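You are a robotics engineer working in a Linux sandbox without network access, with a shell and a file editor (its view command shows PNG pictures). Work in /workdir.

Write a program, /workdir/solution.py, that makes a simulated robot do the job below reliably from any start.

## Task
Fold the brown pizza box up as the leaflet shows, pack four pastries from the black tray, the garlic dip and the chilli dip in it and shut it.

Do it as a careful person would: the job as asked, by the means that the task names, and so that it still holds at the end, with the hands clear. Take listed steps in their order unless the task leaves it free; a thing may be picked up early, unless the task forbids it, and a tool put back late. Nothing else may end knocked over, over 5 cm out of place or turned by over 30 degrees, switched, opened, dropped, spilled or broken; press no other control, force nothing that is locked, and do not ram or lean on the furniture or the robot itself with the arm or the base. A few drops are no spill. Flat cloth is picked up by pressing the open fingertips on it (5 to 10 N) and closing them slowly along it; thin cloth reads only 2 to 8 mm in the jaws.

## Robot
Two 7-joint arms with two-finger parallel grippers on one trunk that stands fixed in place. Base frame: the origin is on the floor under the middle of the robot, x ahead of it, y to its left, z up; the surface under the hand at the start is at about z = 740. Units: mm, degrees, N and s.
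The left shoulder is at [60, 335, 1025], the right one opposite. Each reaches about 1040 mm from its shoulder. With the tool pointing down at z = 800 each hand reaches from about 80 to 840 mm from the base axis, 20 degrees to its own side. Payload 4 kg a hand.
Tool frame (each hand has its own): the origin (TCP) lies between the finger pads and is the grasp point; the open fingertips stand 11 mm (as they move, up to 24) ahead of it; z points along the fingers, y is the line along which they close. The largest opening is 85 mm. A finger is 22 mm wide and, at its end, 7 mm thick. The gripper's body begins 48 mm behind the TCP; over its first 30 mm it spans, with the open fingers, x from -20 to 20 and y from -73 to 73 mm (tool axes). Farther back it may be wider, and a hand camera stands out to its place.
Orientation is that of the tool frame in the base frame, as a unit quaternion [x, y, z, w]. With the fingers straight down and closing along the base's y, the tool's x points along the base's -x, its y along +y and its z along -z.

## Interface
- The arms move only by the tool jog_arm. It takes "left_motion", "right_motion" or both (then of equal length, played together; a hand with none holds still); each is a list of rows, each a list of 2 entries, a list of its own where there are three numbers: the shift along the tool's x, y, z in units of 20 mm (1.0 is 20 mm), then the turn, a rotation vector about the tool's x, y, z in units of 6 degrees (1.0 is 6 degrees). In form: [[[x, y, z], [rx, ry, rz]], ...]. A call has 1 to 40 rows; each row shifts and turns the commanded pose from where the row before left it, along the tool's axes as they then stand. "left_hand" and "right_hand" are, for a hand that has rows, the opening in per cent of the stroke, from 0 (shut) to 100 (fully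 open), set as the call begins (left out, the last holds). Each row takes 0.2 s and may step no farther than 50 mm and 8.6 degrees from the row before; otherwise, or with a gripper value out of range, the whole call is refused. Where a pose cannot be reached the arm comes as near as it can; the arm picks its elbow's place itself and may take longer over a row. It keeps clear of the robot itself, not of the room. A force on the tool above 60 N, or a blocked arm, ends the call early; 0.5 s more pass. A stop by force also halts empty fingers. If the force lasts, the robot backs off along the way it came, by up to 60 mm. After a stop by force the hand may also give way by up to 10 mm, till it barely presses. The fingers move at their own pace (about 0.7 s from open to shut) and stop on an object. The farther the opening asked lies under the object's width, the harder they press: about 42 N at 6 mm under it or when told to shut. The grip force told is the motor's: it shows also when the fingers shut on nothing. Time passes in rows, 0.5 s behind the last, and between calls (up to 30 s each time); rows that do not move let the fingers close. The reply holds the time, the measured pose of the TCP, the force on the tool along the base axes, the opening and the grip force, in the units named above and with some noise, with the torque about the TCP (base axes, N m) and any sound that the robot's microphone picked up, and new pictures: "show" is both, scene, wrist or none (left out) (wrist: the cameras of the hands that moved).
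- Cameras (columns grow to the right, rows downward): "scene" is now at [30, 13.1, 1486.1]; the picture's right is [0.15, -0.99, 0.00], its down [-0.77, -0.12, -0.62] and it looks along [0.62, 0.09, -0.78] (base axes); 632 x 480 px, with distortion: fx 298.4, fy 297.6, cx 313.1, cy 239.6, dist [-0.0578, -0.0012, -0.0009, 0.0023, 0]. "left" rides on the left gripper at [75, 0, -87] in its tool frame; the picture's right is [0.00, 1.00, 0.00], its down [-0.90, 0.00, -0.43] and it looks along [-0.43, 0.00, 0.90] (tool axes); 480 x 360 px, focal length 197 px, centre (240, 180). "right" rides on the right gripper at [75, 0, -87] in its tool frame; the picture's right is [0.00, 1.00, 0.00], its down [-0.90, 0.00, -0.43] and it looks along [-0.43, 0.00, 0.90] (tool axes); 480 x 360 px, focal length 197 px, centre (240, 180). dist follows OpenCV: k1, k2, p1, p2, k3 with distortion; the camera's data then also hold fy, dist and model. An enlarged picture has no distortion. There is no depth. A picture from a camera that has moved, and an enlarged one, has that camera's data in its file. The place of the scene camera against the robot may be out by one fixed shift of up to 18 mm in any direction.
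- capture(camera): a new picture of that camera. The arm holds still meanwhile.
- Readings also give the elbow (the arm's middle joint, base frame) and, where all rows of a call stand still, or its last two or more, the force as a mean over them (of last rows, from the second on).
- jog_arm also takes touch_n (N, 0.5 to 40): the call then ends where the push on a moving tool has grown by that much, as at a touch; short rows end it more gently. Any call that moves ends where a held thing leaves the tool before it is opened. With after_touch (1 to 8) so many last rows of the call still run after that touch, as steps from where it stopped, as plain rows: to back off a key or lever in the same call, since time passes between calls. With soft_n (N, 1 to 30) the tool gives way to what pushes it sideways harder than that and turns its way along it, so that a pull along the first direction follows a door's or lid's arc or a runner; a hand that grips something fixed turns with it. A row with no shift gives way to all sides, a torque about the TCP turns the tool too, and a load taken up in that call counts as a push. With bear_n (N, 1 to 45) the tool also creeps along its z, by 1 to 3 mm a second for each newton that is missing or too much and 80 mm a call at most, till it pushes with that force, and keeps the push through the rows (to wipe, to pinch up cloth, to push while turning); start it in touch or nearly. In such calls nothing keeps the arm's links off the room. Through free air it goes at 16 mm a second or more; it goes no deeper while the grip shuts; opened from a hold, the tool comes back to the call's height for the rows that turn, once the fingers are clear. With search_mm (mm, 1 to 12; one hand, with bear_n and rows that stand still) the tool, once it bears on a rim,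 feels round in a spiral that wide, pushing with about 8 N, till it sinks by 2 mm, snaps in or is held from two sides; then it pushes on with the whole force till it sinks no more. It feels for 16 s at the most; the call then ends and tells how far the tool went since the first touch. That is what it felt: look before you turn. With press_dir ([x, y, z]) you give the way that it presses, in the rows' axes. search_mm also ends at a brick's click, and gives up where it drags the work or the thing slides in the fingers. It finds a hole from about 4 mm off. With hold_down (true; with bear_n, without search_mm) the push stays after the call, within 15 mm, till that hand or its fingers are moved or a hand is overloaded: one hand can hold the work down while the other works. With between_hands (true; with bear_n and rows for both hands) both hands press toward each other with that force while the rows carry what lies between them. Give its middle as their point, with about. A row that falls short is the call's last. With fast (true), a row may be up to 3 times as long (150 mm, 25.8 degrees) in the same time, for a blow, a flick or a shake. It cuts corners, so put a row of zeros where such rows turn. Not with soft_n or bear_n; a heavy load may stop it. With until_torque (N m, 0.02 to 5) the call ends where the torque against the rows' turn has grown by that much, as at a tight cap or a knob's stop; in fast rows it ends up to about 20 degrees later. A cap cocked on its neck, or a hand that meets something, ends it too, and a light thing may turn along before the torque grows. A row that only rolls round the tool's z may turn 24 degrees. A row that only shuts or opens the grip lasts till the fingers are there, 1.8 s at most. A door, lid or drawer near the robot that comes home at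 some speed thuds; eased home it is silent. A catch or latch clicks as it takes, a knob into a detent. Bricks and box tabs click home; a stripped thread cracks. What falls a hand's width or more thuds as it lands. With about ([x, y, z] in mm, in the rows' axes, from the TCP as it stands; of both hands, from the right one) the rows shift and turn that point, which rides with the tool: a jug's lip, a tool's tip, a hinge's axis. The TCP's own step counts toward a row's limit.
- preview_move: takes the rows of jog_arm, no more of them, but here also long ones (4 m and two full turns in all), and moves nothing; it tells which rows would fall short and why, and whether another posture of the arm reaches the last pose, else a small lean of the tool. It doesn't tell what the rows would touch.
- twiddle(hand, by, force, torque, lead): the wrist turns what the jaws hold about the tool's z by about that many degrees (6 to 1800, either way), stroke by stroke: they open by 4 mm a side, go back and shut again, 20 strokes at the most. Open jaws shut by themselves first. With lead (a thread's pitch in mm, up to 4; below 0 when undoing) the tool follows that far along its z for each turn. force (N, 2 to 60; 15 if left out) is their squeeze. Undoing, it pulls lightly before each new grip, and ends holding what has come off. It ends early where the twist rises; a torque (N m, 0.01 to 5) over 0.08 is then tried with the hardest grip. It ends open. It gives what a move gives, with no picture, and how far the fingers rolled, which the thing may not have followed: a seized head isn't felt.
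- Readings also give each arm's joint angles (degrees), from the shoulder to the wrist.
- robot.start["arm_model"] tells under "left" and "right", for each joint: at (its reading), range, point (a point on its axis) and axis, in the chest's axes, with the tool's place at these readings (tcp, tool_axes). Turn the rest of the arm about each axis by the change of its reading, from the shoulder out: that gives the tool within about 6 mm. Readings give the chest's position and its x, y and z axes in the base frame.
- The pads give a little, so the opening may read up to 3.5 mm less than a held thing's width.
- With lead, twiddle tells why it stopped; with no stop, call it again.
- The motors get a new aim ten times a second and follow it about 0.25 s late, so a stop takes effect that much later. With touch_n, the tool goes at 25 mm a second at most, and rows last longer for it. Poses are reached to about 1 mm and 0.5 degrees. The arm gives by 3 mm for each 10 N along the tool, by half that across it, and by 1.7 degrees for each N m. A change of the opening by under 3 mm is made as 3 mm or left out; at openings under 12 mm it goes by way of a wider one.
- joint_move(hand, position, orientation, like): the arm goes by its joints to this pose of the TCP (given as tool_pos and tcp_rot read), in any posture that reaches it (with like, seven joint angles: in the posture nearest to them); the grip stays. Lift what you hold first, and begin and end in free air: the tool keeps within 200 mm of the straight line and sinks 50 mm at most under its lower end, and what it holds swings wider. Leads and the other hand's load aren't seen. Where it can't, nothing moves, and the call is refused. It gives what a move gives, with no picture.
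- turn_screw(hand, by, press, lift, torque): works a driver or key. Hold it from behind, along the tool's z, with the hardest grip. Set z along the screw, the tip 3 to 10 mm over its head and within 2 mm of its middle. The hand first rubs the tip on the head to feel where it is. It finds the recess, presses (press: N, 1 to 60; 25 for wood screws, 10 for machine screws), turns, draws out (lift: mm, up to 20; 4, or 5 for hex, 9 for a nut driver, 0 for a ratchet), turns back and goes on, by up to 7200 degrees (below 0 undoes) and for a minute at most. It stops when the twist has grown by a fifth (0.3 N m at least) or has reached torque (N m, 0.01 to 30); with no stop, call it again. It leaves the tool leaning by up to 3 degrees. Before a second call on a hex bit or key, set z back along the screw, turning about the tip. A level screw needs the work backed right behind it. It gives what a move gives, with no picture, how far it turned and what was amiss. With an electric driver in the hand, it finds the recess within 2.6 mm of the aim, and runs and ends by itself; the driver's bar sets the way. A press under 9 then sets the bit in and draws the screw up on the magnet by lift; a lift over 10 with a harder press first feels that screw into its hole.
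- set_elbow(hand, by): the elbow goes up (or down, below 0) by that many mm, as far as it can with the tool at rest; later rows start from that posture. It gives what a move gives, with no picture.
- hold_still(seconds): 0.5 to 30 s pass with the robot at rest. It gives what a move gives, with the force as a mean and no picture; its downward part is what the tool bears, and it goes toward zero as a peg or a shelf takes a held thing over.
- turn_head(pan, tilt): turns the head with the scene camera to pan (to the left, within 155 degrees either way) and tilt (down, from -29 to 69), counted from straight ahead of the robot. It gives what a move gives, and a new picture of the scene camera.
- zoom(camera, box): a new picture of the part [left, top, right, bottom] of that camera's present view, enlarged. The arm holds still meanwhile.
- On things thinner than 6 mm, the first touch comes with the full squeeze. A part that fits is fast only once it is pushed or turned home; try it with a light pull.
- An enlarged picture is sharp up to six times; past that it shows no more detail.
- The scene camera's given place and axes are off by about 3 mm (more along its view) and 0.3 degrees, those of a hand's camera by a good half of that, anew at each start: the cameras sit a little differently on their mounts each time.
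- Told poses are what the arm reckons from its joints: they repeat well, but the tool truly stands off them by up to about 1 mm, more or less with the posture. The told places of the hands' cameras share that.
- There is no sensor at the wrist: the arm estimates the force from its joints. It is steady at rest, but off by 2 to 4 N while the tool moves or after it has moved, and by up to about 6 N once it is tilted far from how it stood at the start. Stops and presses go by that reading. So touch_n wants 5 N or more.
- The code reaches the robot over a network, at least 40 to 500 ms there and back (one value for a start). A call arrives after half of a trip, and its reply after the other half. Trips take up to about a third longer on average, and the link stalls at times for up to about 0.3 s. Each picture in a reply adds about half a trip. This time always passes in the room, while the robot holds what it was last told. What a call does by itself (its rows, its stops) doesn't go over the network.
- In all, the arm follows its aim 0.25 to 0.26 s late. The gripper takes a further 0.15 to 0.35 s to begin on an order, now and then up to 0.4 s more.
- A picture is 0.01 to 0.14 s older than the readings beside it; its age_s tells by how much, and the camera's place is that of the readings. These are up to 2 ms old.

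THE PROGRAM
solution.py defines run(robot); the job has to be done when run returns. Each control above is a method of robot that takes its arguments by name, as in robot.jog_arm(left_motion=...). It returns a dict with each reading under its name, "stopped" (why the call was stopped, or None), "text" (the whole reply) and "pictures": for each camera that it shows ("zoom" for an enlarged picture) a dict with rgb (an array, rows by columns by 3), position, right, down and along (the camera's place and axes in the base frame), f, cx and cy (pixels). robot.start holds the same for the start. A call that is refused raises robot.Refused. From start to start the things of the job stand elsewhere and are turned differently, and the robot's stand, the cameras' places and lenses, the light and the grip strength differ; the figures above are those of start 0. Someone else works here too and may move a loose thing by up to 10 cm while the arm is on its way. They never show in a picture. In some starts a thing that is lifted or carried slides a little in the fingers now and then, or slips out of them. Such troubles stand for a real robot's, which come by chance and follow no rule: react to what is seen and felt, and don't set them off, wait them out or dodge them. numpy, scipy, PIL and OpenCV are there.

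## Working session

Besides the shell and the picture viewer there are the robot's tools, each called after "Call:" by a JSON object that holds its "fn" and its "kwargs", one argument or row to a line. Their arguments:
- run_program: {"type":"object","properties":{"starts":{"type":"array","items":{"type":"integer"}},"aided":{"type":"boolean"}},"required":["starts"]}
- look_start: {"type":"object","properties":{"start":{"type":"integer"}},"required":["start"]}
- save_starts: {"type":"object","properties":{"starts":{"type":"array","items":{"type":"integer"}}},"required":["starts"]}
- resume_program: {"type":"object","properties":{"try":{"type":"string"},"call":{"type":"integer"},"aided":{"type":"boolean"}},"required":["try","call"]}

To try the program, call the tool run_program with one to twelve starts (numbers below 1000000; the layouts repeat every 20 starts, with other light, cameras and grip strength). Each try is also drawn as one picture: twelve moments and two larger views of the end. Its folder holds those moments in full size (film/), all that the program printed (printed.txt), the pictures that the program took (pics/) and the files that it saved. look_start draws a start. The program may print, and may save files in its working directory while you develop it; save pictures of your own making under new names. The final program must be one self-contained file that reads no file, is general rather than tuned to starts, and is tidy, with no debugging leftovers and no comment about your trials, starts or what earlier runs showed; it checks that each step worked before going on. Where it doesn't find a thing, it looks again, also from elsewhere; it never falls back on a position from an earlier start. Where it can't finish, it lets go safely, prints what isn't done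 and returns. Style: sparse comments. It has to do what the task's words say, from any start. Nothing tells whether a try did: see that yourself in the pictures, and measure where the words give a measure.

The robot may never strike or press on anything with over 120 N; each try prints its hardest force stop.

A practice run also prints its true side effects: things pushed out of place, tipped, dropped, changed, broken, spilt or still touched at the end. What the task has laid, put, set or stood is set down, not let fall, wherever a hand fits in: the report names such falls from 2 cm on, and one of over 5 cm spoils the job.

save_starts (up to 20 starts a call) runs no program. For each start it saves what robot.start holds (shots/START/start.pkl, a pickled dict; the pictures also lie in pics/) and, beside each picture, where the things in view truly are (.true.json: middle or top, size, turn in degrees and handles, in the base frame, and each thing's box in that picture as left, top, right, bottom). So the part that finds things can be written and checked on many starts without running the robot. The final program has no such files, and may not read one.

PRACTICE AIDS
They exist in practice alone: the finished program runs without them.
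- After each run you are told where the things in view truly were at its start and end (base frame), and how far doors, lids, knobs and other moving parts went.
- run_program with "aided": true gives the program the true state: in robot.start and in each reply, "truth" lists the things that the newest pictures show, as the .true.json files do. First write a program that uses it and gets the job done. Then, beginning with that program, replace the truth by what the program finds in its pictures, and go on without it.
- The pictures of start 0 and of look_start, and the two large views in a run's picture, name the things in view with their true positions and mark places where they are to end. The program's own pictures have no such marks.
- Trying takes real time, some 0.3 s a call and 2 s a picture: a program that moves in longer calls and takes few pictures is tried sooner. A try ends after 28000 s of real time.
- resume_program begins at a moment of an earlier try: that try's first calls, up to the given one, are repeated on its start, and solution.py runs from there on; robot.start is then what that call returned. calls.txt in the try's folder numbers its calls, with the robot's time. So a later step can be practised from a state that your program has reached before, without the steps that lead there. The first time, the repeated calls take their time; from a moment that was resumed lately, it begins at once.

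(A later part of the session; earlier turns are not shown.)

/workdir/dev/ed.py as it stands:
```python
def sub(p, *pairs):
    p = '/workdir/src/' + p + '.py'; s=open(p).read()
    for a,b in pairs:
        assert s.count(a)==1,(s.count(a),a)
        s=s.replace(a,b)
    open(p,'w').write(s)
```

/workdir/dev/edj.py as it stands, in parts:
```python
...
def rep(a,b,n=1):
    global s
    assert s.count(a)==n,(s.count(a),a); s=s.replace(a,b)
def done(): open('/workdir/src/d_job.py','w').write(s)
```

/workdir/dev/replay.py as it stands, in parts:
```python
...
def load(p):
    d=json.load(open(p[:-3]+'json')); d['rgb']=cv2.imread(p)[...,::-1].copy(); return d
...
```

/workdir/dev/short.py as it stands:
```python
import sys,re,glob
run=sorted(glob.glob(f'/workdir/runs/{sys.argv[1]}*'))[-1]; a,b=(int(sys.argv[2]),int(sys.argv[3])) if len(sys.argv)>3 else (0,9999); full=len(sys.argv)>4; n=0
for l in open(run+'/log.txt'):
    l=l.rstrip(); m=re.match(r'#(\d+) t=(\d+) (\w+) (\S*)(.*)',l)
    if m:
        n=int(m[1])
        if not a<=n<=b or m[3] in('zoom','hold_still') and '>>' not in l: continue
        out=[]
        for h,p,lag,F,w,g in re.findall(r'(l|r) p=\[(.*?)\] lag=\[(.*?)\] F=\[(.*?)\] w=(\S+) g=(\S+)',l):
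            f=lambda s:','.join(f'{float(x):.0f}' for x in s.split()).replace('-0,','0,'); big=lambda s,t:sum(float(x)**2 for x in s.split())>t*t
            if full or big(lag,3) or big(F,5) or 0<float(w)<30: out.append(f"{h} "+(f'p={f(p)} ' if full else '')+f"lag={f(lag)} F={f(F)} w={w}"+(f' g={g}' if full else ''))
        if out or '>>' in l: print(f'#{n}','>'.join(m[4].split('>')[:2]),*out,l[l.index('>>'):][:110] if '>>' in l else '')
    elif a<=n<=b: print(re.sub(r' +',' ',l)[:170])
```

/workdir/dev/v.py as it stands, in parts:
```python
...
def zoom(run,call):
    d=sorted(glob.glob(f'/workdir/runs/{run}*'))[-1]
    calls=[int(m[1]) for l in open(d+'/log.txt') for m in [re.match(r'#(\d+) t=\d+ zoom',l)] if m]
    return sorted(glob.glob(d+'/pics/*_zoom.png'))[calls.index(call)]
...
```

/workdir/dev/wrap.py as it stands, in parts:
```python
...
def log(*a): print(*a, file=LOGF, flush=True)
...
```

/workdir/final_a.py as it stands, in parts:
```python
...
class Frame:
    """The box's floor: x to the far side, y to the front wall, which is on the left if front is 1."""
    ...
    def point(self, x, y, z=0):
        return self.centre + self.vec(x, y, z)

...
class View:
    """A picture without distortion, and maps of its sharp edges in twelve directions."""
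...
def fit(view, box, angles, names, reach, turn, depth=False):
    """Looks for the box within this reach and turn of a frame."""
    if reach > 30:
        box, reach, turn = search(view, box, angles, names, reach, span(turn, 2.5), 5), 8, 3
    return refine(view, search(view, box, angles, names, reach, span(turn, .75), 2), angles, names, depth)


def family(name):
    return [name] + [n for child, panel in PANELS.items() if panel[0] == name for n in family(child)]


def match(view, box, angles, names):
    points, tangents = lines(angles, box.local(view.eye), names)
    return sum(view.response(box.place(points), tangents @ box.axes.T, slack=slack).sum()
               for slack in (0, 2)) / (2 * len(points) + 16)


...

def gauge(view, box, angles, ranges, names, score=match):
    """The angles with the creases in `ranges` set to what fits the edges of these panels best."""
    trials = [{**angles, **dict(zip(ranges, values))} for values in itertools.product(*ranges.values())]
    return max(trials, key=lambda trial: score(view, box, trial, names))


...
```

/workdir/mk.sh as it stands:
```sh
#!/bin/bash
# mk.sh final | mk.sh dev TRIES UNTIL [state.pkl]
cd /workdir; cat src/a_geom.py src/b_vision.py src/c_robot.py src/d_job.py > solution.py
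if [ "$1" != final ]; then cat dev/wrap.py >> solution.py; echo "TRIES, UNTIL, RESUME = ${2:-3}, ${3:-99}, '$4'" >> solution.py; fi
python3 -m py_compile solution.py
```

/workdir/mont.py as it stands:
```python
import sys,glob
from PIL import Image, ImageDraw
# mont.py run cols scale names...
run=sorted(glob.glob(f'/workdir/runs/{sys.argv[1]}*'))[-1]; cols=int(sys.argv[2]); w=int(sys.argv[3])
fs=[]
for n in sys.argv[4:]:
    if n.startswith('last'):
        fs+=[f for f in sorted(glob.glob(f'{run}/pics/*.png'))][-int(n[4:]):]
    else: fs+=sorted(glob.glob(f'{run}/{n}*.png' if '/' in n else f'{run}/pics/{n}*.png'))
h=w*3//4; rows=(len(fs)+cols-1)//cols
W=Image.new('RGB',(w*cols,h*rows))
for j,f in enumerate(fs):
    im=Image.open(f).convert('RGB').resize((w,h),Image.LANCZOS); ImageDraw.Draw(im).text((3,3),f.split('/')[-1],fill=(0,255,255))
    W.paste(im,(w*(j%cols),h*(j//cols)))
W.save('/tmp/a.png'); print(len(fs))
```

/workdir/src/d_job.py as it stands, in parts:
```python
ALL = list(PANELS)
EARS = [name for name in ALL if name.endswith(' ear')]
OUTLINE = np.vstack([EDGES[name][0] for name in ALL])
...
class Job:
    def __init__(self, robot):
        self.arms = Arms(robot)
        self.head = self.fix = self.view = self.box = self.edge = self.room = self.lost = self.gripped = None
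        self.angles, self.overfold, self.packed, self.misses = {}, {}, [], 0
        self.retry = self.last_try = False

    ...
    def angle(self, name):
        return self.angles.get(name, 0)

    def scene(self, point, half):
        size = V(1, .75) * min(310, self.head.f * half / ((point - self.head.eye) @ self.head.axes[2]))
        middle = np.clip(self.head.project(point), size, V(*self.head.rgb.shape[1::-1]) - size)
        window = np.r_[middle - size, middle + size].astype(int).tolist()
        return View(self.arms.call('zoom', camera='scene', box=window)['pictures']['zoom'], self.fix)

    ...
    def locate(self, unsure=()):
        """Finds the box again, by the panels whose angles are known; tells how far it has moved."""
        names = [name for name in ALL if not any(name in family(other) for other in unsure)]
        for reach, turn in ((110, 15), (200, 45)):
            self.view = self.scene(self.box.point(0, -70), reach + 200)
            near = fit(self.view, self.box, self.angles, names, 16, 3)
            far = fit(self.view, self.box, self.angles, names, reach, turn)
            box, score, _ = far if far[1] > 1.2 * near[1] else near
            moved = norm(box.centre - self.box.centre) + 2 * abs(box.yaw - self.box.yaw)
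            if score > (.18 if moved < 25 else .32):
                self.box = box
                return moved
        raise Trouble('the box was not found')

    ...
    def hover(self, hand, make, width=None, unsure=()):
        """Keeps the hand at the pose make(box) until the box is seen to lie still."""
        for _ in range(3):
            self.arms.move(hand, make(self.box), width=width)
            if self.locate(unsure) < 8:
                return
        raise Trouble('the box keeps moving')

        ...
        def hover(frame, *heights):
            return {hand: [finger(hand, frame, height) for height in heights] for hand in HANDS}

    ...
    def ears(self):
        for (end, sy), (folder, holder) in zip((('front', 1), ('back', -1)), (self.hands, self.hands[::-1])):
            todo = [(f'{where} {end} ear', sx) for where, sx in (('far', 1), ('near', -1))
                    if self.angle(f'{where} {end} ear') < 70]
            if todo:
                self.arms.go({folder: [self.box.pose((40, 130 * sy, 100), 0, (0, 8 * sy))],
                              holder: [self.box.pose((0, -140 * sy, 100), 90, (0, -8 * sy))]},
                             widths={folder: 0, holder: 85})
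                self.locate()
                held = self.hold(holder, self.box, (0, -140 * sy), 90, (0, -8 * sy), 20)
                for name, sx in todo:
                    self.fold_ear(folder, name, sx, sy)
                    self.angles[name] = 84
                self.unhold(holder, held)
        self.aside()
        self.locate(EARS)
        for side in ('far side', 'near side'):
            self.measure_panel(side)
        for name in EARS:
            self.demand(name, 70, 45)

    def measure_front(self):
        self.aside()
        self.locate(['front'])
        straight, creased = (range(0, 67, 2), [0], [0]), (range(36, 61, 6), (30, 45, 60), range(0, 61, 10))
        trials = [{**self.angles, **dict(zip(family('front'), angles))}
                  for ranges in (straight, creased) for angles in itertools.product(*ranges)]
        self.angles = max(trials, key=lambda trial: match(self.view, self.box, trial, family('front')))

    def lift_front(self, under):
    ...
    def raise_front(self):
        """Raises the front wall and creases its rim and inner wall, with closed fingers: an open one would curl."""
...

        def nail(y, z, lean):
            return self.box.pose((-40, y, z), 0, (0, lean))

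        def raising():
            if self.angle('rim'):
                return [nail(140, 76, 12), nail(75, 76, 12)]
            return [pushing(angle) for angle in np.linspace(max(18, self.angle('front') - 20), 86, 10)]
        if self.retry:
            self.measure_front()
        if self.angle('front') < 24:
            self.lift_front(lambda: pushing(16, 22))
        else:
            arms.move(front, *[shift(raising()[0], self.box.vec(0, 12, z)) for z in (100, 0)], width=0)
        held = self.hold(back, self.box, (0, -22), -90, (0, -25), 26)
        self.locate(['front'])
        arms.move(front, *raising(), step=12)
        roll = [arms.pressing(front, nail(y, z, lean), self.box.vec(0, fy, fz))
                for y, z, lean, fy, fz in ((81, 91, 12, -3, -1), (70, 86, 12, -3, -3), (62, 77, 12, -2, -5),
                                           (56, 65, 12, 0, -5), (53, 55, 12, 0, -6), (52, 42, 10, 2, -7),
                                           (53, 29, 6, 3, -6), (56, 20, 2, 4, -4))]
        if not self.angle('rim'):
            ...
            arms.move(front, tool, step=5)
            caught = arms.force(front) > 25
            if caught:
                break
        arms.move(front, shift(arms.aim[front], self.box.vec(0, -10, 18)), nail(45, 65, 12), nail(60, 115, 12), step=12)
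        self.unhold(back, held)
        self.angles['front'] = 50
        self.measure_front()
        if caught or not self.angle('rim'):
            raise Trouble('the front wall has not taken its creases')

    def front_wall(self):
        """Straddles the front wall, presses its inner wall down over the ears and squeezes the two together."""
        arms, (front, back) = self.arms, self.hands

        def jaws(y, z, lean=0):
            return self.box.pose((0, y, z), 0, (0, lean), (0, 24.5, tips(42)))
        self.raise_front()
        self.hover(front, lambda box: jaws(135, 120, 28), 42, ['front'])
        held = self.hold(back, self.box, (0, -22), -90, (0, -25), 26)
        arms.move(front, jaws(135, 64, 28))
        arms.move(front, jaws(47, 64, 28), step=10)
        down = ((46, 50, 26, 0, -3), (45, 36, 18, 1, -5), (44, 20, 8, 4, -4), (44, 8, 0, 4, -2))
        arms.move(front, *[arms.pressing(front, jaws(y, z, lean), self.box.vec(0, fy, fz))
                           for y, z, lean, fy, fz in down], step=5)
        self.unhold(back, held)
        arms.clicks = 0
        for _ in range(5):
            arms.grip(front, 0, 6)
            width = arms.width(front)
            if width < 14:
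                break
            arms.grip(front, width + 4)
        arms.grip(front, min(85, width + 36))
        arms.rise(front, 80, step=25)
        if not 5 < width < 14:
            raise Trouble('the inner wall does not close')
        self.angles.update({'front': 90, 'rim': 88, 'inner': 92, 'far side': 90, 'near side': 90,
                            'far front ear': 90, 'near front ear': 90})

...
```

```bash
cd /workdir && ls runs/088_start256/pics | grep png | tr '\n' ' '; ls runs/088_start256/film; python3 mont.py 088_start256 4 400 138_ 150_ 153_ 166_ 180_ 182_ 197_ 199_ 218_ 235_ 236_ 253_ 254_ 271_ 272_ 289_; sed -n 104,205p runs/088_start256/calls.txt | awk '{printf "%s:%s:%s ", $1,$2,substr($4,1,1)}'
```

```text
000_left.png 000_right.png 000_scene.png 005_scene.png 006_zoom.png 007_zoom.png 009_zoom.png 012_zoom.png 013_zoom.png 016_zoom.png 017_zoom.png 020_zoom.png 027_zoom.png 029_zoom.png 037_zoom.png 047_zoom.png 057_zoom.png 061_zoom.png 066_zoom.png 085_zoom.png 098_zoom.png 101_zoom.png 118_zoom.png 134_zoom.png 138_zoom.png 150_zoom.png 153_zoom.png 166_zoom.png 180_zoom.png 182_zoom.png 197_zoom.png 199_zoom.png 218_zoom.png 235_zoom.png 236_zoom.png 238_zoom.png 253_zoom.png 254_zoom.png 256_zoom.png 271_zoom.png 272_zoom.png 274_zoom.png 289_zoom.png 290_zoom.png 292_zoom.png 00_0s.png
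01_21s.png
02_53s.png
03_80s.png
04_111s.png
05_139s.png
06_181s.png
07_231s.png
08_293s.png
09_391s.png
10_486s.png
11_584s.png
16
104:268.6:z 105:277.6:j 106:278.6:j 107:278.8:z 108:281.3:j 109:283.8:j 110:285.6:j 111:287.3:j 112:288.3:j 113:290.6:j 114:292.6:j 115:294.5:j 116:296.3:j 117:299.2:j 118:299.5:z 119:303.6:j 120:304.5:j 121:304.8:z 122:308.0:j 123:310.4:j 124:312.3:j 125:314.5:j 126:316.3:j 127:318.6:j 128:320.6:j 129:321.9:j 130:323.2:j 131:324.4:j 132:326.4:j 133:326.7:z 134:333.7:j 135:337.2:j 136:342.0:j 137:343.4:j 138:344.8:j 139:346.2:j 140:347.6:j 141:348.8:j 142:352.4:j 143:354.5:j 144:358.0:j 145:358.3:z 146:361.4:j 147:361.7:z 148:366.1:j 149:368.1:j 150:370.0:j 151:371.2:j 152:373.8:j 153:376.8:j 154:379.5:j 155:383.1:j 156:385.0:j 157:386.6:j 158:390.0:j 159:391.5:j 160:391.8:z 161:393.8:j 162:394.1:z 163:396.5:j 164:398.7:j 165:401.5:j 166:403.2:j 167:405.0:j 168:406.2:j 169:407.4:j 170:408.3:j 171:410.5:j 172:412.3:j 173:413.7:j 174:414.6:j 175:417.2:j 176:419.0:j 177:420.0:j 178:424.7:j 179:425.9:j 180:426.2:z 181:428.5:j 182:430.7:j 183:432.4:j 184:434.1:j 185:435.6:j 186:437.2:j 187:445.4:j 188:447.2:j 189:453.0:h 190:454.5:j 191:460.7:j 192:462.6:j 193:464.0:j 194:466.4:j 195:466.6:z 196:468.3:z 197:471.0:j 198:471.3:z 199:473.8:j 200:475.9:j 201:480.1:j 202:481.8:j 203:484.0:j 204:486.0:j 205:487.7:j 
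```

View /tmp/a.png

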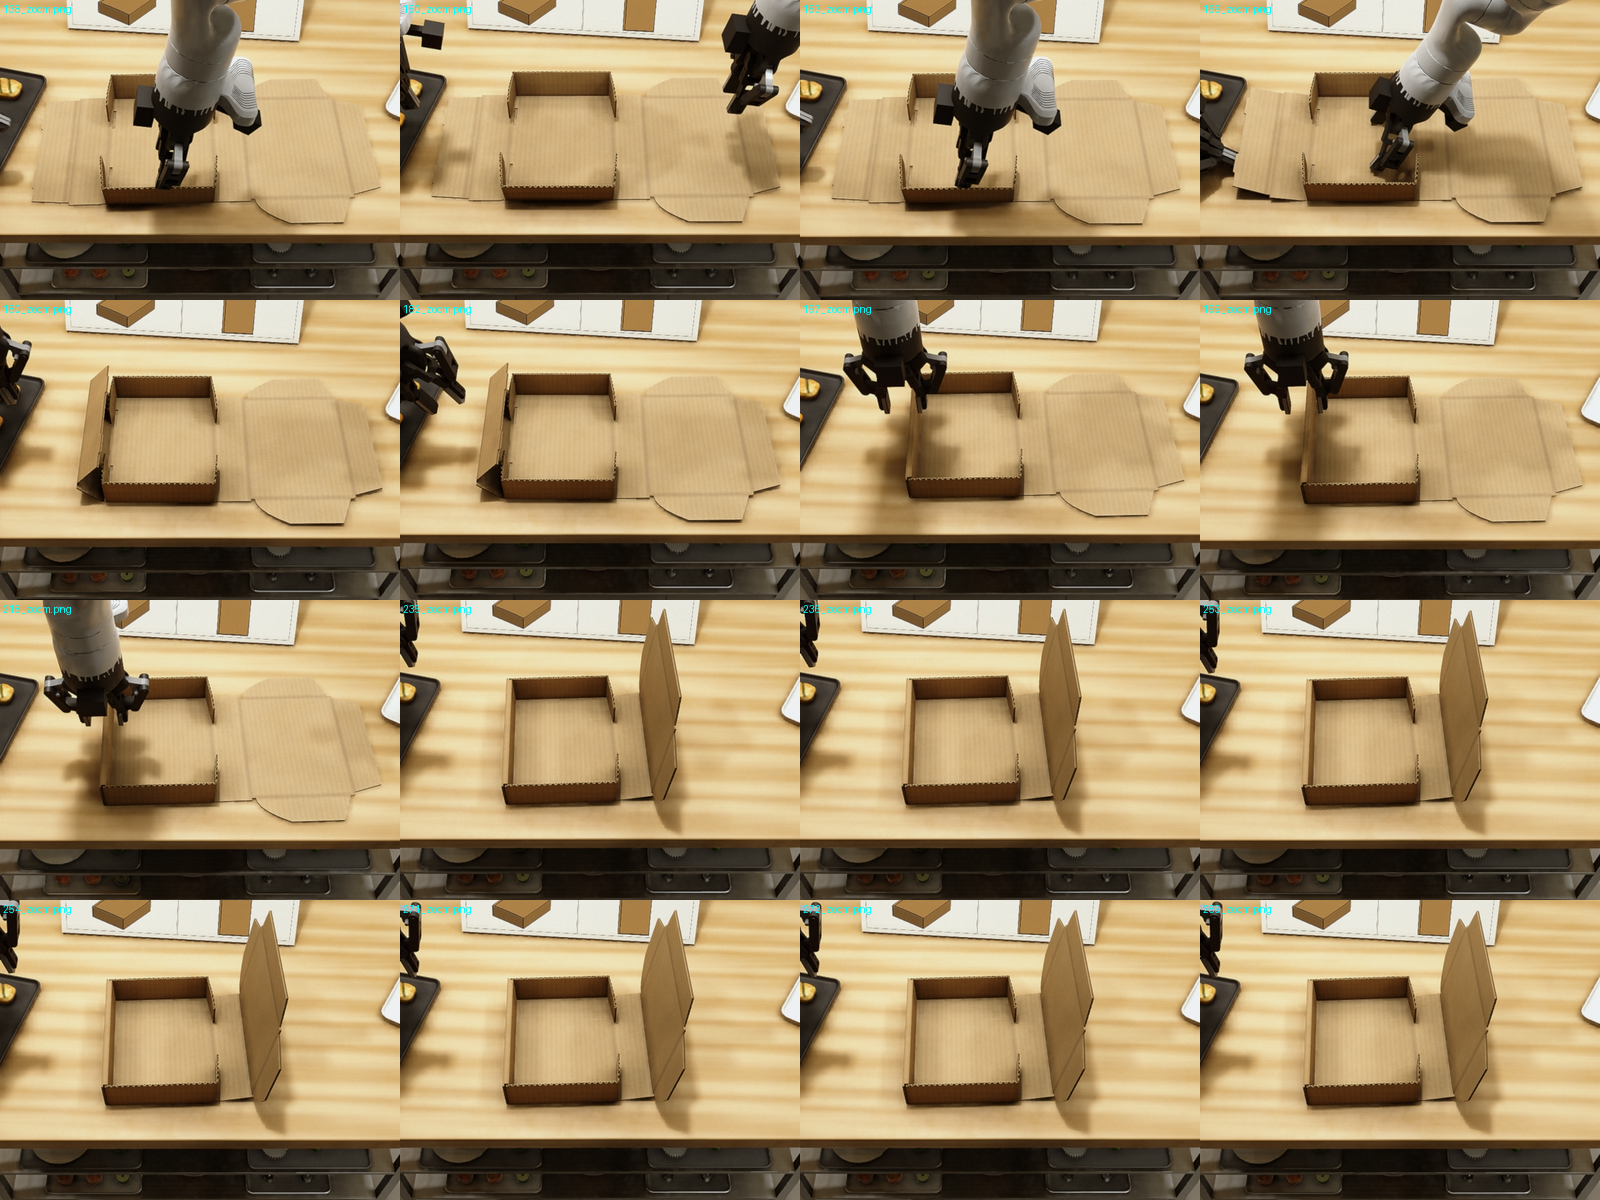

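```bash
cd /workdir && python3 dev/short.py 089_start256 104 160 full | cut -c1-215; cat dev/fw.sh
```

```text
 LOC [555. 48.6],-0.1 moved=0 score=0.59 err=[ 0. -1.4],-0.1 tilt=0
 EST Rs=83 Ls=82 Rfe=84 Lfe=84 Rbe=84 Lbe=84 clicks 0 edge 400.0
=== 4 fold the front wall from call 104
#105 front_wall:1207>raise_front:1175 l p=515,272,868,-90,0,48 lag=1,0,0 F=3,-2,-0 w=0.0 g=26.2 r p=453,54,878,-90,0,-12 lag=2,0,-0 F=1,0,-1 w=55.2 g=0.1 
#106 front_wall:1207>raise_front:1175 r p=453,39,856,-90,0,-12 lag=2,0,1 F=0,0,-0 w=55.2 g=0.0 
 LOC [555. 48.4],-0.1 moved=0 score=0.68 err=[ 0. -1.6],-0.1 tilt=0 Rs=85 Rfe=86 Rbe=84
#108 front_wall:1207>raise_front:1175 r p=453,53,788,-90,0,-12 lag=1,1,0 F=0,-2,-1 w=55.2 g=0.0 
#109 front_wall:1207>raise_front:1175 r p=453,53,788,-90,0,-12 lag=1,0,0 F=0,-1,-1 w=2.7 g=38.5 
#110 front_wall:1207>raise_front:1175 r p=460,53,848,-90,0,-12 lag=2,0,1 F=1,-1,-1 w=2.7 g=38.1 
#111 front_wall:1207>raise_front:1175 l p=515,269,780,-90,0,48 lag=0,0,-1 F=2,-2,2 w=0.0 g=26.2 
#112 front_wall:1207>raise_front:1175 l p=515,247,768,-90,0,48 lag=0,0,-0 F=0,-2,2 w=0.0 g=26.4 
#113 front_wall:1207>raise_front:1175 r p=455,53,800,-90,0,-12 lag=2,1,1 F=1,-2,1 w=2.7 g=38.6 
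#114 front_wall:1207>raise_front:1175 r p=455,53,800,-90,0,-12 lag=2,1,1 F=1,-1,0 w=44.7 g=0.0 
#115 front_wall:1207>raise_front:1175 r p=455,53,870,-90,0,-12 lag=2,0,1 F=0,-1,-0 w=44.7 g=0.0 
#116 front_wall:1207>raise_front:1178 r p=555,22,842,-90,0,-25 lag=1,1,1 F=1,-2,-0 w=84.9 g=0.1 
#117 front_wall:1207>raise_front:1178 r p=555,22,760,-90,0,-25 lag=1,1,1 F=2,-1,0 w=85.2 g=0.9 
#118 front_wall:1207>raise_front:1178 r p=550,18,734,-90,0,-25 lag=6,5,24 F=0,-4,33 w=85.5 g=3.1 
 LOC [558.8 44.9],-0.5 moved=6 score=0.47 err=[ 0.8 -2.1],0.5 tilt=0 Rs=88 Rbe=84 Lbe=83 fw=11 wt=6 iw=5
#120 front_wall:1207>raise_front:1180 l p=520,146,857,0,0,13 lag=0,1,-0 F=1,1,1 w=0.0 g=26.3 
#121 front_wall:1207>raise_front:1187 l p=518,104,815,0,0,12 lag=1,-2,3 F=2,0,8 w=0.0 g=26.5 
#122 front_wall:1207>raise_front:1188 l p=518,111,838,0,0,12 lag=0,0,0 F=2,-1,2 w=0.0 g=26.2 
#123 front_wall:1207>raise_front:1190 l p=518,107,826,0,0,12 lag=0,0,0 F=0,-1,4 w=0.0 g=33.9 
#124 front_wall:1207>raise_front:1190 l p=518,104,815,0,0,12 lag=0,0,2 F=-1,-1,7 w=0.0 g=25.9 
#125 front_wall:1207>raise_front:1190 l p=518,103,802,0,0,10 lag=0,-1,7 F=-4,0,17 w=0.0 g=26.4 
#126 front_wall:1207>raise_front:1190 l p=518,103,789,0,0,6 lag=0,-2,1 F=2,-4,7 w=0.0 g=26.7 
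#127 front_wall:1207>raise_front:1190 l p=519,105,782,0,0,2 lag=0,-4,3 F=0,-6,8 w=0.0 g=26.4 
#128 front_wall:1207>raise_front:1194 l p=519,110,879,0,0,12 lag=0,1,-1 F=-1,-3,-1 w=0.0 g=26.5 
#129 front_wall:1207>raise_front:1195 r p=555,22,852,-90,0,-25 lag=2,0,-1 F=1,-1,-0 w=84.9 g=0.0 
#130 front_wall:1207>raise_front:1197 l p=561,255,878,0,0,10 lag=0,1,-0 F=0,-2,0 w=0.0 g=26.3 r p=555,-355,878,-90,0,-10 lag=-1,0,1 F=0,-1,-1 w=84.9 g=0.1 
 LOC [552.2 43.9],0.8 moved=9 score=0.34 err=[-6.8 -3.1],1.8 tilt=0 Rfe=87 Lfe=86 fw=50 wt=53 iw=30
#132 front_wall:1208>hover:918 l p=550,211,868,1,0,28 lag=0,1,0 F=1,0,1 w=42.3 g=0.1 
 LOC [558.8 45.4],-0.5 moved=9 score=0.55 err=[-0.2 -1.6],0.5 tilt=0 Rfe=87 Lfe=86 fw=50 wt=53 iw=30
#134 front_wall:1208>hover:918 l p=560,212,868,0,0,28 lag=0,0,0 F=0,0,1 w=42.3 g=0.0 
 LOC [552. 43.9],0.9 moved=10 score=0.42 err=[-7. -3.1],1.9 tilt=0 Rfe=87 Lfe=86 fw=50 wt=53 iw=30
#136 front_wall:1208>hover:918 l p=549,211,868,1,0,28 lag=0,1,0 F=2,-2,2 w=42.3 g=0.1 
 LOC [558.8 45.4],-0.5 moved=10 score=0.54 err=[-0.2 -1.6],0.5 tilt=0 Rfe=87 Lfe=86 fw=50 wt=53 iw=30
TROUBLE the box keeps moving ['front_wall:1208', 'hover:921']
 EST Rs=83 Ls=82 Rfe=84 Lfe=84 Rbe=84 Lbe=84 fw=48 wt=60 iw=50 clicks 0 edge 400.0
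#138  l p=549,232,908,1,0,28 lag=0,1,0 F=1,-4,-1 w=42.9 g=0.1 
#139  l p=549,232,908,1,0,28 lag=0,0,0 F=2,-4,-1 w=42.9 g=0.0 
#140  r p=555,-363,922,-90,0,-10 lag=-1,1,2 F=0,-1,-1 w=84.9 g=0.0 
#141  r p=555,-363,922,-90,0,-10 lag=-1,1,1 F=0,-1,-1 w=84.9 g=0.1 
#142 front_wall:1207>raise_front:1173 l p=561,255,870,1,0,10 lag=0,0,-1 F=1,-2,-0 w=42.3 g=0.1 r p=555,-355,870,-91,0,-10 lag=0,0,0 F=1,-2,-1 w=84.9 g=0.0 
 LOC [552. 43.9],0.9 moved=10 score=0.43 err=[-7. -3.1],1.9 tilt=0 Rfe=87 Lfe=86 fw=50 wt=53 iw=30
#144 front_wall:1207>raise_front:1177 l p=510,200,840,1,0,12 lag=1,-1,-1 F=1,-2,1 w=0.0 g=25.3 
#145 front_wall:1207>raise_front:1178 r p=552,17,842,-89,0,-25 lag=-2,0,-1 F=2,-1,-1 w=84.9 g=0.2 
#146 front_wall:1207>raise_front:1178 r p=552,17,760,-89,0,-25 lag=-3,-1,-0 F=2,-1,-1 w=84.9 g=0.0 
#147 front_wall:1207>raise_front:1178 r p=548,14,734,-89,0,-25 lag=1,2,23 F=-3,-3,36 w=85.5 g=3.0 
 LOC [558.5 45.4],-0.5 moved=9 score=0.44 err=[-0.5 -1.6],0.6 tilt=0 Rs=90 Rfe=87 Rbe=84 Lbe=83 fw=50 wt=53 iw=30
#149 front_wall:1207>raise_front:1180 l p=519,126,840,0,0,12 lag=1,0,0 F=1,2,0 w=0.0 g=25.5 
#150 front_wall:1207>raise_front:1190 l p=518,107,826,0,0,12 lag=1,-1,1 F=1,-1,1 w=0.0 g=25.0 
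#151 front_wall:1207>raise_front:1190 l p=518,104,815,0,0,12 lag=1,0,1 F=1,-1,3 w=0.0 g=25.4 
#152 front_wall:1207>raise_front:1190 l p=518,104,802,0,0,10 lag=1,-1,10 F=-3,2,20 w=0.0 g=25.4 
#153 front_wall:1207>raise_front:1190 l p=518,104,789,0,0,6 lag=1,-5,16 F=-6,0,29 w=0.0 g=25.0 
#154 front_wall:1207>raise_front:1194 l p=519,111,879,0,0,12 lag=0,-1,-0 F=0,-2,-1 w=0.0 g=25.2 
#155 front_wall:1207>raise_front:1195 r p=552,17,852,-89,0,-25 lag=-3,-1,-0 F=2,-2,-1 w=84.9 g=0.1 
#156 front_wall:1207>raise_front:1197 l p=560,255,870,0,0,10 lag=0,0,-1 F=0,-2,3 w=0.0 g=25.3 r p=555,-355,870,-89,0,-10 lag=-1,-1,-3 F=2,0,-2 w=84.9 g=0.0 
 LOC [559. 45.6],-0.5 moved=1 score=0.44 err=[ 0. -1.4],0.5 tilt=0 Rfe=88 Lfe=86 fw=50 wt=53 iw=39
TROUBLE the front wall has not taken its creases ['front_wall:1207', 'raise_front:1199']
 EST Rs=83 Ls=82 Rfe=84 Lfe=84 Rbe=84 Lbe=84 fw=48 wt=60 iw=60 clicks 0 edge 400.0
#158  r p=555,-364,911,-89,0,-11 lag=0,1,1 F=1,0,-0 w=84.9 g=0.0 
#159  r p=555,-364,911,-89,0,-11 lag=0,1,1 F=0,0,0 w=84.9 g=0.0 
#160  l p=560,263,914,0,0,10 lag=-1,0,-0 F=1,-2,-1 w=0.0 g=25.4 
#!/bin/bash
# fw.sh RUN dx dy [peek] [step]
cd /workdir; ./mk.sh dev 2 6 /workdir/runs/$1/state${5:-4}.pkl; cat dev/off.py >> solution.py; echo "OFF, PEEK = ($2, $3), ${4:-1}" >> solution.py; grep "=== ${5:-4}" runs/$1/log.txt
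```

```bash
cd /workdir && git status >/dev/null 2>&1; ls dev | tr '\n' ' '; nproc; cat > /tmp/t.py <<'E'
exec(open('/workdir/dev/load.py').read())
from multiprocessing import Pool
cv2.setNumThreads(1)
def one(rn):
    out=[]
    try: S=pickle.load(open(f'{rn}/state4.pkl','rb'))
    except FileNotFoundError: return out
    L=open(rn+'/log.txt').read().split('\n'); zs=[i for i,l in enumerate(L) if re.match(r'#\d+ t=\d+ zoom',l)]
    ps=sorted(glob.glob(rn+'/pics/*zoom.png'),key=lambda f:int(f.split('/')[-1].split('_')[0]))[-len(zs):]
    for i,p in zip(zs[-len(ps):],ps):
        m=re.match(r'\s+LOC \[\s*(\S+)\s+(\S+?)\s*\],(\S+) .*err=\[\s*(\S+)\s+(\S+?)\s*\],(\S+)',L[i+1])
        if 'front_wall' in L[i] and m:
            x,y,yaw,ex,ey,eyaw=map(float,m.groups())
            d=json.load(open(p[:-3]+'json')); d['rgb']=cv2.imread(p)[...,::-1].copy(); v=View(d,S['fix'][1])
            ang=dict(S['angles'][1]); late='measure_front' in L[i] or 'lift_front' not in L[i] and 'hover' in L[i]
            if late: ang.update(front=50, rim=50, inner=30)
            names=[k for k in ALL if k not in family('front')]; b=Frame(x-ex+3,y-ey-2,yaw-eyaw,S['box'][1]['front'])
            f0,s0,_=fit(v,b,ang,names,16,3)
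            tr=[{**ang,'far side':a,'near side':c} for a in (ang['far side'],89) for c in (ang['near side'],89)]
            f1,s1,_=max((fit(v,b,t,names,16,3) for t in tr),key=lambda r:r[1])
            tr=[{**ang,'far side':a,'near side':c} for a in (83,86.5,90) for c in (83,86.5,90)]
            r=[fit(v,b,t,names,16,3) for t in tr]; k=np.argmax([q[1] for q in r]); f2,s2,_=r[k]
            e=lambda f:[f.centre[0]-x+ex,f.centre[1]-y+ey,f.yaw-yaw+eyaw]
            out.append((rn[-12:],late,*e(f0),s0,*e(f1),s1,*e(f2),s2,tr[k]['far side'],tr[k]['near side']))
    return out
runs=glob.glob('/workdir/runs/087*')+glob.glob('/workdir/runs/080*')+glob.glob('/workdir/runs/089*')
R=sum(Pool(4).map(one,runs),[]); pickle.dump(R,open('/tmp/R.pkl','wb'))
A=np.array([r[1:] for r in R],float); np.set_printoptions(precision=2,suppress=True,linewidth=200)
for late in (0,1):
    a=A[A[:,0]==late]; print(late,len(a))
    for k in (1,5,9): print('  rms',np.sqrt((a[:,k:k+3]**2).mean(0)),'max',abs(a[:,k:k+3]).max(0),'score min/med',a[:,k+3].min().round(2),np.median(a[:,k+3]).round(2))
    print('  sides',a[:,13:].mean(0),a[:,13:].min(0))
E
time python3 /tmp/t.py
```

```text
aid.py arm.py core.py dry.py e1.py earset.py ed.py edgeset.py edj.py errs.py fw.sh fwl.sh k1.py kin.py lib0.py lidset.py load.py lying.py m.py mf.py ml.py off.py panelset.py peek.py q1.py q2.py q3.py q4.py q5.py r1.py rect.py replay.py ser.py ser2.py short.py slip.py stages.py stat.py t_pastry.py tr.py trace.py v.py wrap.py wrapl.py 2
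0 63
  rms [2.43 2.39 0.59] max [7.75 7.25 2.18] score min/med 0.15 0.48
  rms [1.68 2.05 0.42] max [4.25 5.75 0.9 ] score min/med 0.34 0.52
  rms [1.39 2.05 0.45] max [3.   5.75 1.35] score min/med 0.35 0.55
  sides [85.72 85.33] [83. 83.]
1 78
  rms [2.98 2.36 0.82] max [7.  6.  2.4] score min/med 0.23 0.33
  rms [1.09 2.12 0.49] max [2.75 5.75 1.2 ] score min/med 0.53 0.65
  rms [1.1  2.12 0.47] max [2.75 5.75 1.28] score min/med 0.51 0.67
  sides [89.91 88.83] [86.5 83. ]
real	1m45.353s
user	3m6.868s
sys	0m2.942s
```

```bash
cd /workdir && mv dev/off.py dev/resurvey.py && grep -n "self.hold(" src/d_job.py && cat > /tmp/e.py <<'E'
exec(open('/workdir/dev/edj.py').read())
rep('''EARS = [name''','''SIDES = ('far side', 'near side')
EARS = [name''',1)
rep('''        names = [name for name in ALL if not any(name in family(other) for other in unsure)]
        for reach, turn in ((110, 15), (200, 45)):
            self.view = self.scene(self.box.point(0, -70), reach + 200)
            near = fit(self.view, self.box, self.angles, names, 16, 3)
''','''        names = [name for name in ALL if not any(name in family(other) for other in unsure)]
        # Upright sides yield by some degrees until the front wall locks them.
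        loose = {name: {self.angle(name), 83, 86.5, 90} for name in SIDES
                 if name in names and self.angle(name) > 70 > self.angle('inner')}
        for reach, turn in ((110, 15), (200, 45)):
            self.view = self.scene(self.box.point(0, -70), reach + 200)
            near, self.angles = max(((fit(self.view, self.box, angles, names, 16, 3), angles)
                                     for angles in varied(self.angles, loose)), key=lambda found: found[0][1])
''',1)
rep("for side in ('far side', 'near side'):","for side in SIDES:",1)
rep('''        straight, creased = (range(0, 67, 2), [0], [0]), (range(36, 61, 6), (30, 45, 60), range(0, 61, 10))
        trials = [{**self.angles, **dict(zip(family('front'), angles))}
                  for ranges in (straight, creased) for angles in itertools.product(*ranges)]
        self.angles = max(trials, key=lambda trial: match(self.view, self.box, trial, family('front')))
''','''        straight = {'front': range(0, 67, 2), 'rim': [0], 'inner': [0]}
        creased = {'front': range(36, 61, 6), 'rim': (30, 45, 60), 'inner': range(0, 61, 10)}
        self.angles = max(varied(self.angles, straight) + varied(self.angles, creased),
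                          key=lambda trial: match(self.view, self.box, trial, family('front')))
''',1)
rep('''        if self.retry:
            self.measure_front()
        if self.angle('front') < 24:''','''        if self.angle('front') < 24:''',1)
rep('''        if caught or not self.angle('rim'):
''','''        if caught and not self.retry or not self.angle('rim'):
''',1)
rep('''        self.raise_front()
        self.hover(front''','''        if self.retry:
            self.measure_front()
        if not self.rolled:
            self.raise_front()
            self.rolled = True
        self.hover(front''',1)
rep('''        if not 5 < width < 14:
            raise''','''        if not 5 < width < 14:
            self.rolled = False
            raise''',1)
rep("self.retry = self.last_try = False","self.retry = self.last_try = self.rolled = False",1)
done()
sub('b_vision',('''def gauge(view, box, angles, ranges, names, score=match):
    """The angles with the creases in `ranges` set to what fits the edges of these panels best."""
    trials = [{**angles, **dict(zip(ranges, values))} for values in itertools.product(*ranges.values())]
    return max(trials, key=lambda trial: score(view, box, trial, names))
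''','''def varied(angles, ranges):
    return [{**angles, **dict(zip(ranges, values))} for values in itertools.product(*ranges.values())]


def gauge(view, box, angles, ranges, names, score=match):
    """The angles with the creases in `ranges` set to what fits the edges of these panels best."""
    return max(varied(angles, ranges), key=lambda trial: score(view, box, trial, names))
'''))
E
python3 /tmp/e.py && ./mk.sh dev 2 7
```

```text
337:        held = self.hold(back, box, (-122, -35), 180, (0, -2), 25)
361:        held = self.hold(holder, side().box, (15, 25), 0, (3, 2))
393:                held = self.hold(holder, self.box, (0, -140 * sy), 90, (0, -8 * sy), 20)
452:        held = self.hold(back, self.box, (0, -22), -90, (0, -25), 26)
483:        held = self.hold(back, self.box, (0, -22), -90, (0, -25), 26)
653:        held = self.hold(holder, self.box, spot, 90, slant, 28)
```

Call:
{"fn": "run_program", "kwargs": {
  "starts": [256],
  "aided": true
}}

```text
start 256: the program ran to its end; ended at 445 s after 180 calls; force stops 0; side effects: none; picture: runs/090_start256/film.png
truly, at the start (base frame, mm): brown pizza box middle [566.0, 49.0, 741.0], turned 146.0 degrees; pastry middle [598.0, 335.0, 755.0], turned -103.0 degrees; brown pizza box inside top [565.0, 47.0, 743.0], turned 146.0 degrees; pastry middle [664.0, 319.0, 755.0], turned -100.0 degrees; pastry middle [532.0, 351.0, 755.0], turned -106.0 degrees; pastry middle [466.0, 367.0, 755.0], turned -109.0 degrees; garlic dip middle [638.0, -383.0, 756.0], turned 58.0 degrees; chilli dip middle [714.0, -431.0, 756.0], turned 58.0 degrees; brown pizza box left lid wing middle [542.0, -192.0, 741.0], turned to 0.0 degrees (shut 90.0, open 0.0); brown pizza box back wall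 middle [505.0, -40.0, 741.0], turned to -0.0 degrees (shut 90.0, open 0.0); brown pizza box left back ear middle [611.0, -111.0, 741.0], turned to 0.0 degrees (shut 90.0, open 0.0); brown pizza box lid middle [448.0, -124.0, 741.0], turned to -0.0 degrees (shut 90.0, open 0.0); brown pizza box lid flap middle [393.0, -204.0, 741.0], turned to 0.0 degrees (shut 90.0, open 0.0); brown pizza box left side middle [671.0, -23.0, 741.0], turned to 0.0 degrees (shut 90.0, open 0.0); brown pizza box right front ear middle [522.0, 209.0, 741.0], turned to -0.0 degrees (shut 90.0, open 0.0); brown pizza box right lid wing middle [350.0, -61.0, 741.0], turned to 0.0 degrees (shut 90.0, open 0.0)
truly, at the end (base frame, mm): brown pizza box middle [553.0, 44.0, 741.0], turned -179.0 degrees; pastry middle [598.0, 335.0, 755.0], turned -103.0 degrees; brown pizza box inside top [553.0, 42.0, 743.0], turned -179.0 degrees; pastry middle [664.0, 319.0, 755.0], turned -100.0 degrees; pastry middle [532.0, 351.0, 755.0], turned -106.0 degrees; pastry middle [466.0, 367.0, 755.0], turned -109.0 degrees; garlic dip middle [638.0, -383.0, 756.0], turned 58.0 degrees; chilli dip middle [714.0, -431.0, 756.0], turned 58.0 degrees; brown pizza box lid flap middle [558.0, -198.0, 899.0], turned to 1.2 degrees (shut 90.0, open 0.0); brown pizza box wall top middle [551.0, 122.0, 792.0], turned to 91.2 degrees (shut 90.0, open 0.0); brown pizza box front wall middle [551.0, 125.0, 767.0], turned to 89.4 degrees (shut 90.0, open 0.0); brown pizza box inner wall middle [551.0, 118.0, 767.0], turned to 88.0 degrees (shut 90.0, open 0.0); black tray middle [565.0, 343.0, 745.0], turned -104.0 degrees; brown pizza box right front ear middle [479.0, 120.0, 767.0], turned to 89.6 degrees (shut 90.0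, open 0.0); white tray middle [676.0, -407.0, 745.0], turned 58.0 degrees; brown pizza box lid middle [557.0, -130.0, 829.0], turned to 5.6 degrees (shut 90.0, open 0.0)
truly, parts that move: brown pizza box left lid wing turns from 90 (shut) to 0 (open) degrees: 0 at the start, 0 to 0.1 on the way, 0.1 at the end; brown pizza box back wall turns from 90 (shut) to 0 (open) degrees: -0 at the start, -0 to 90.6 on the way, 83 at the end; brown pizza box left back ear turns from 90 (shut) to 0 (open) degrees: 0 at the start, -39 to 145.6 on the way, 89 at the end; brown pizza box lid turns from 90 (shut) to 0 (open) degrees: -0 at the start, -1.3 to 7.4 on the way, 5.6 at the end; brown pizza box lid flap turns from 90 (shut) to 0 (open) degrees: 0 at the start, 0 to 1.2 on the way, 1.2 at the end; brown pizza box left side turns from 90 (shut) to 0 (open) degrees: 0 at the start, 0 to 149.3 on the way, 89.6 at the end; brown pizza box right front ear turns from 90 (shut) to 0 (open) degrees: -0 at the start, -63.4 to 149.7 on the way, 89.6 at the end; brown pizza box right lid wing turns from 90 (shut) to 0 (open) degrees: 0 at the start, 0 to 1.4 on the way, 1.4 at the end
```

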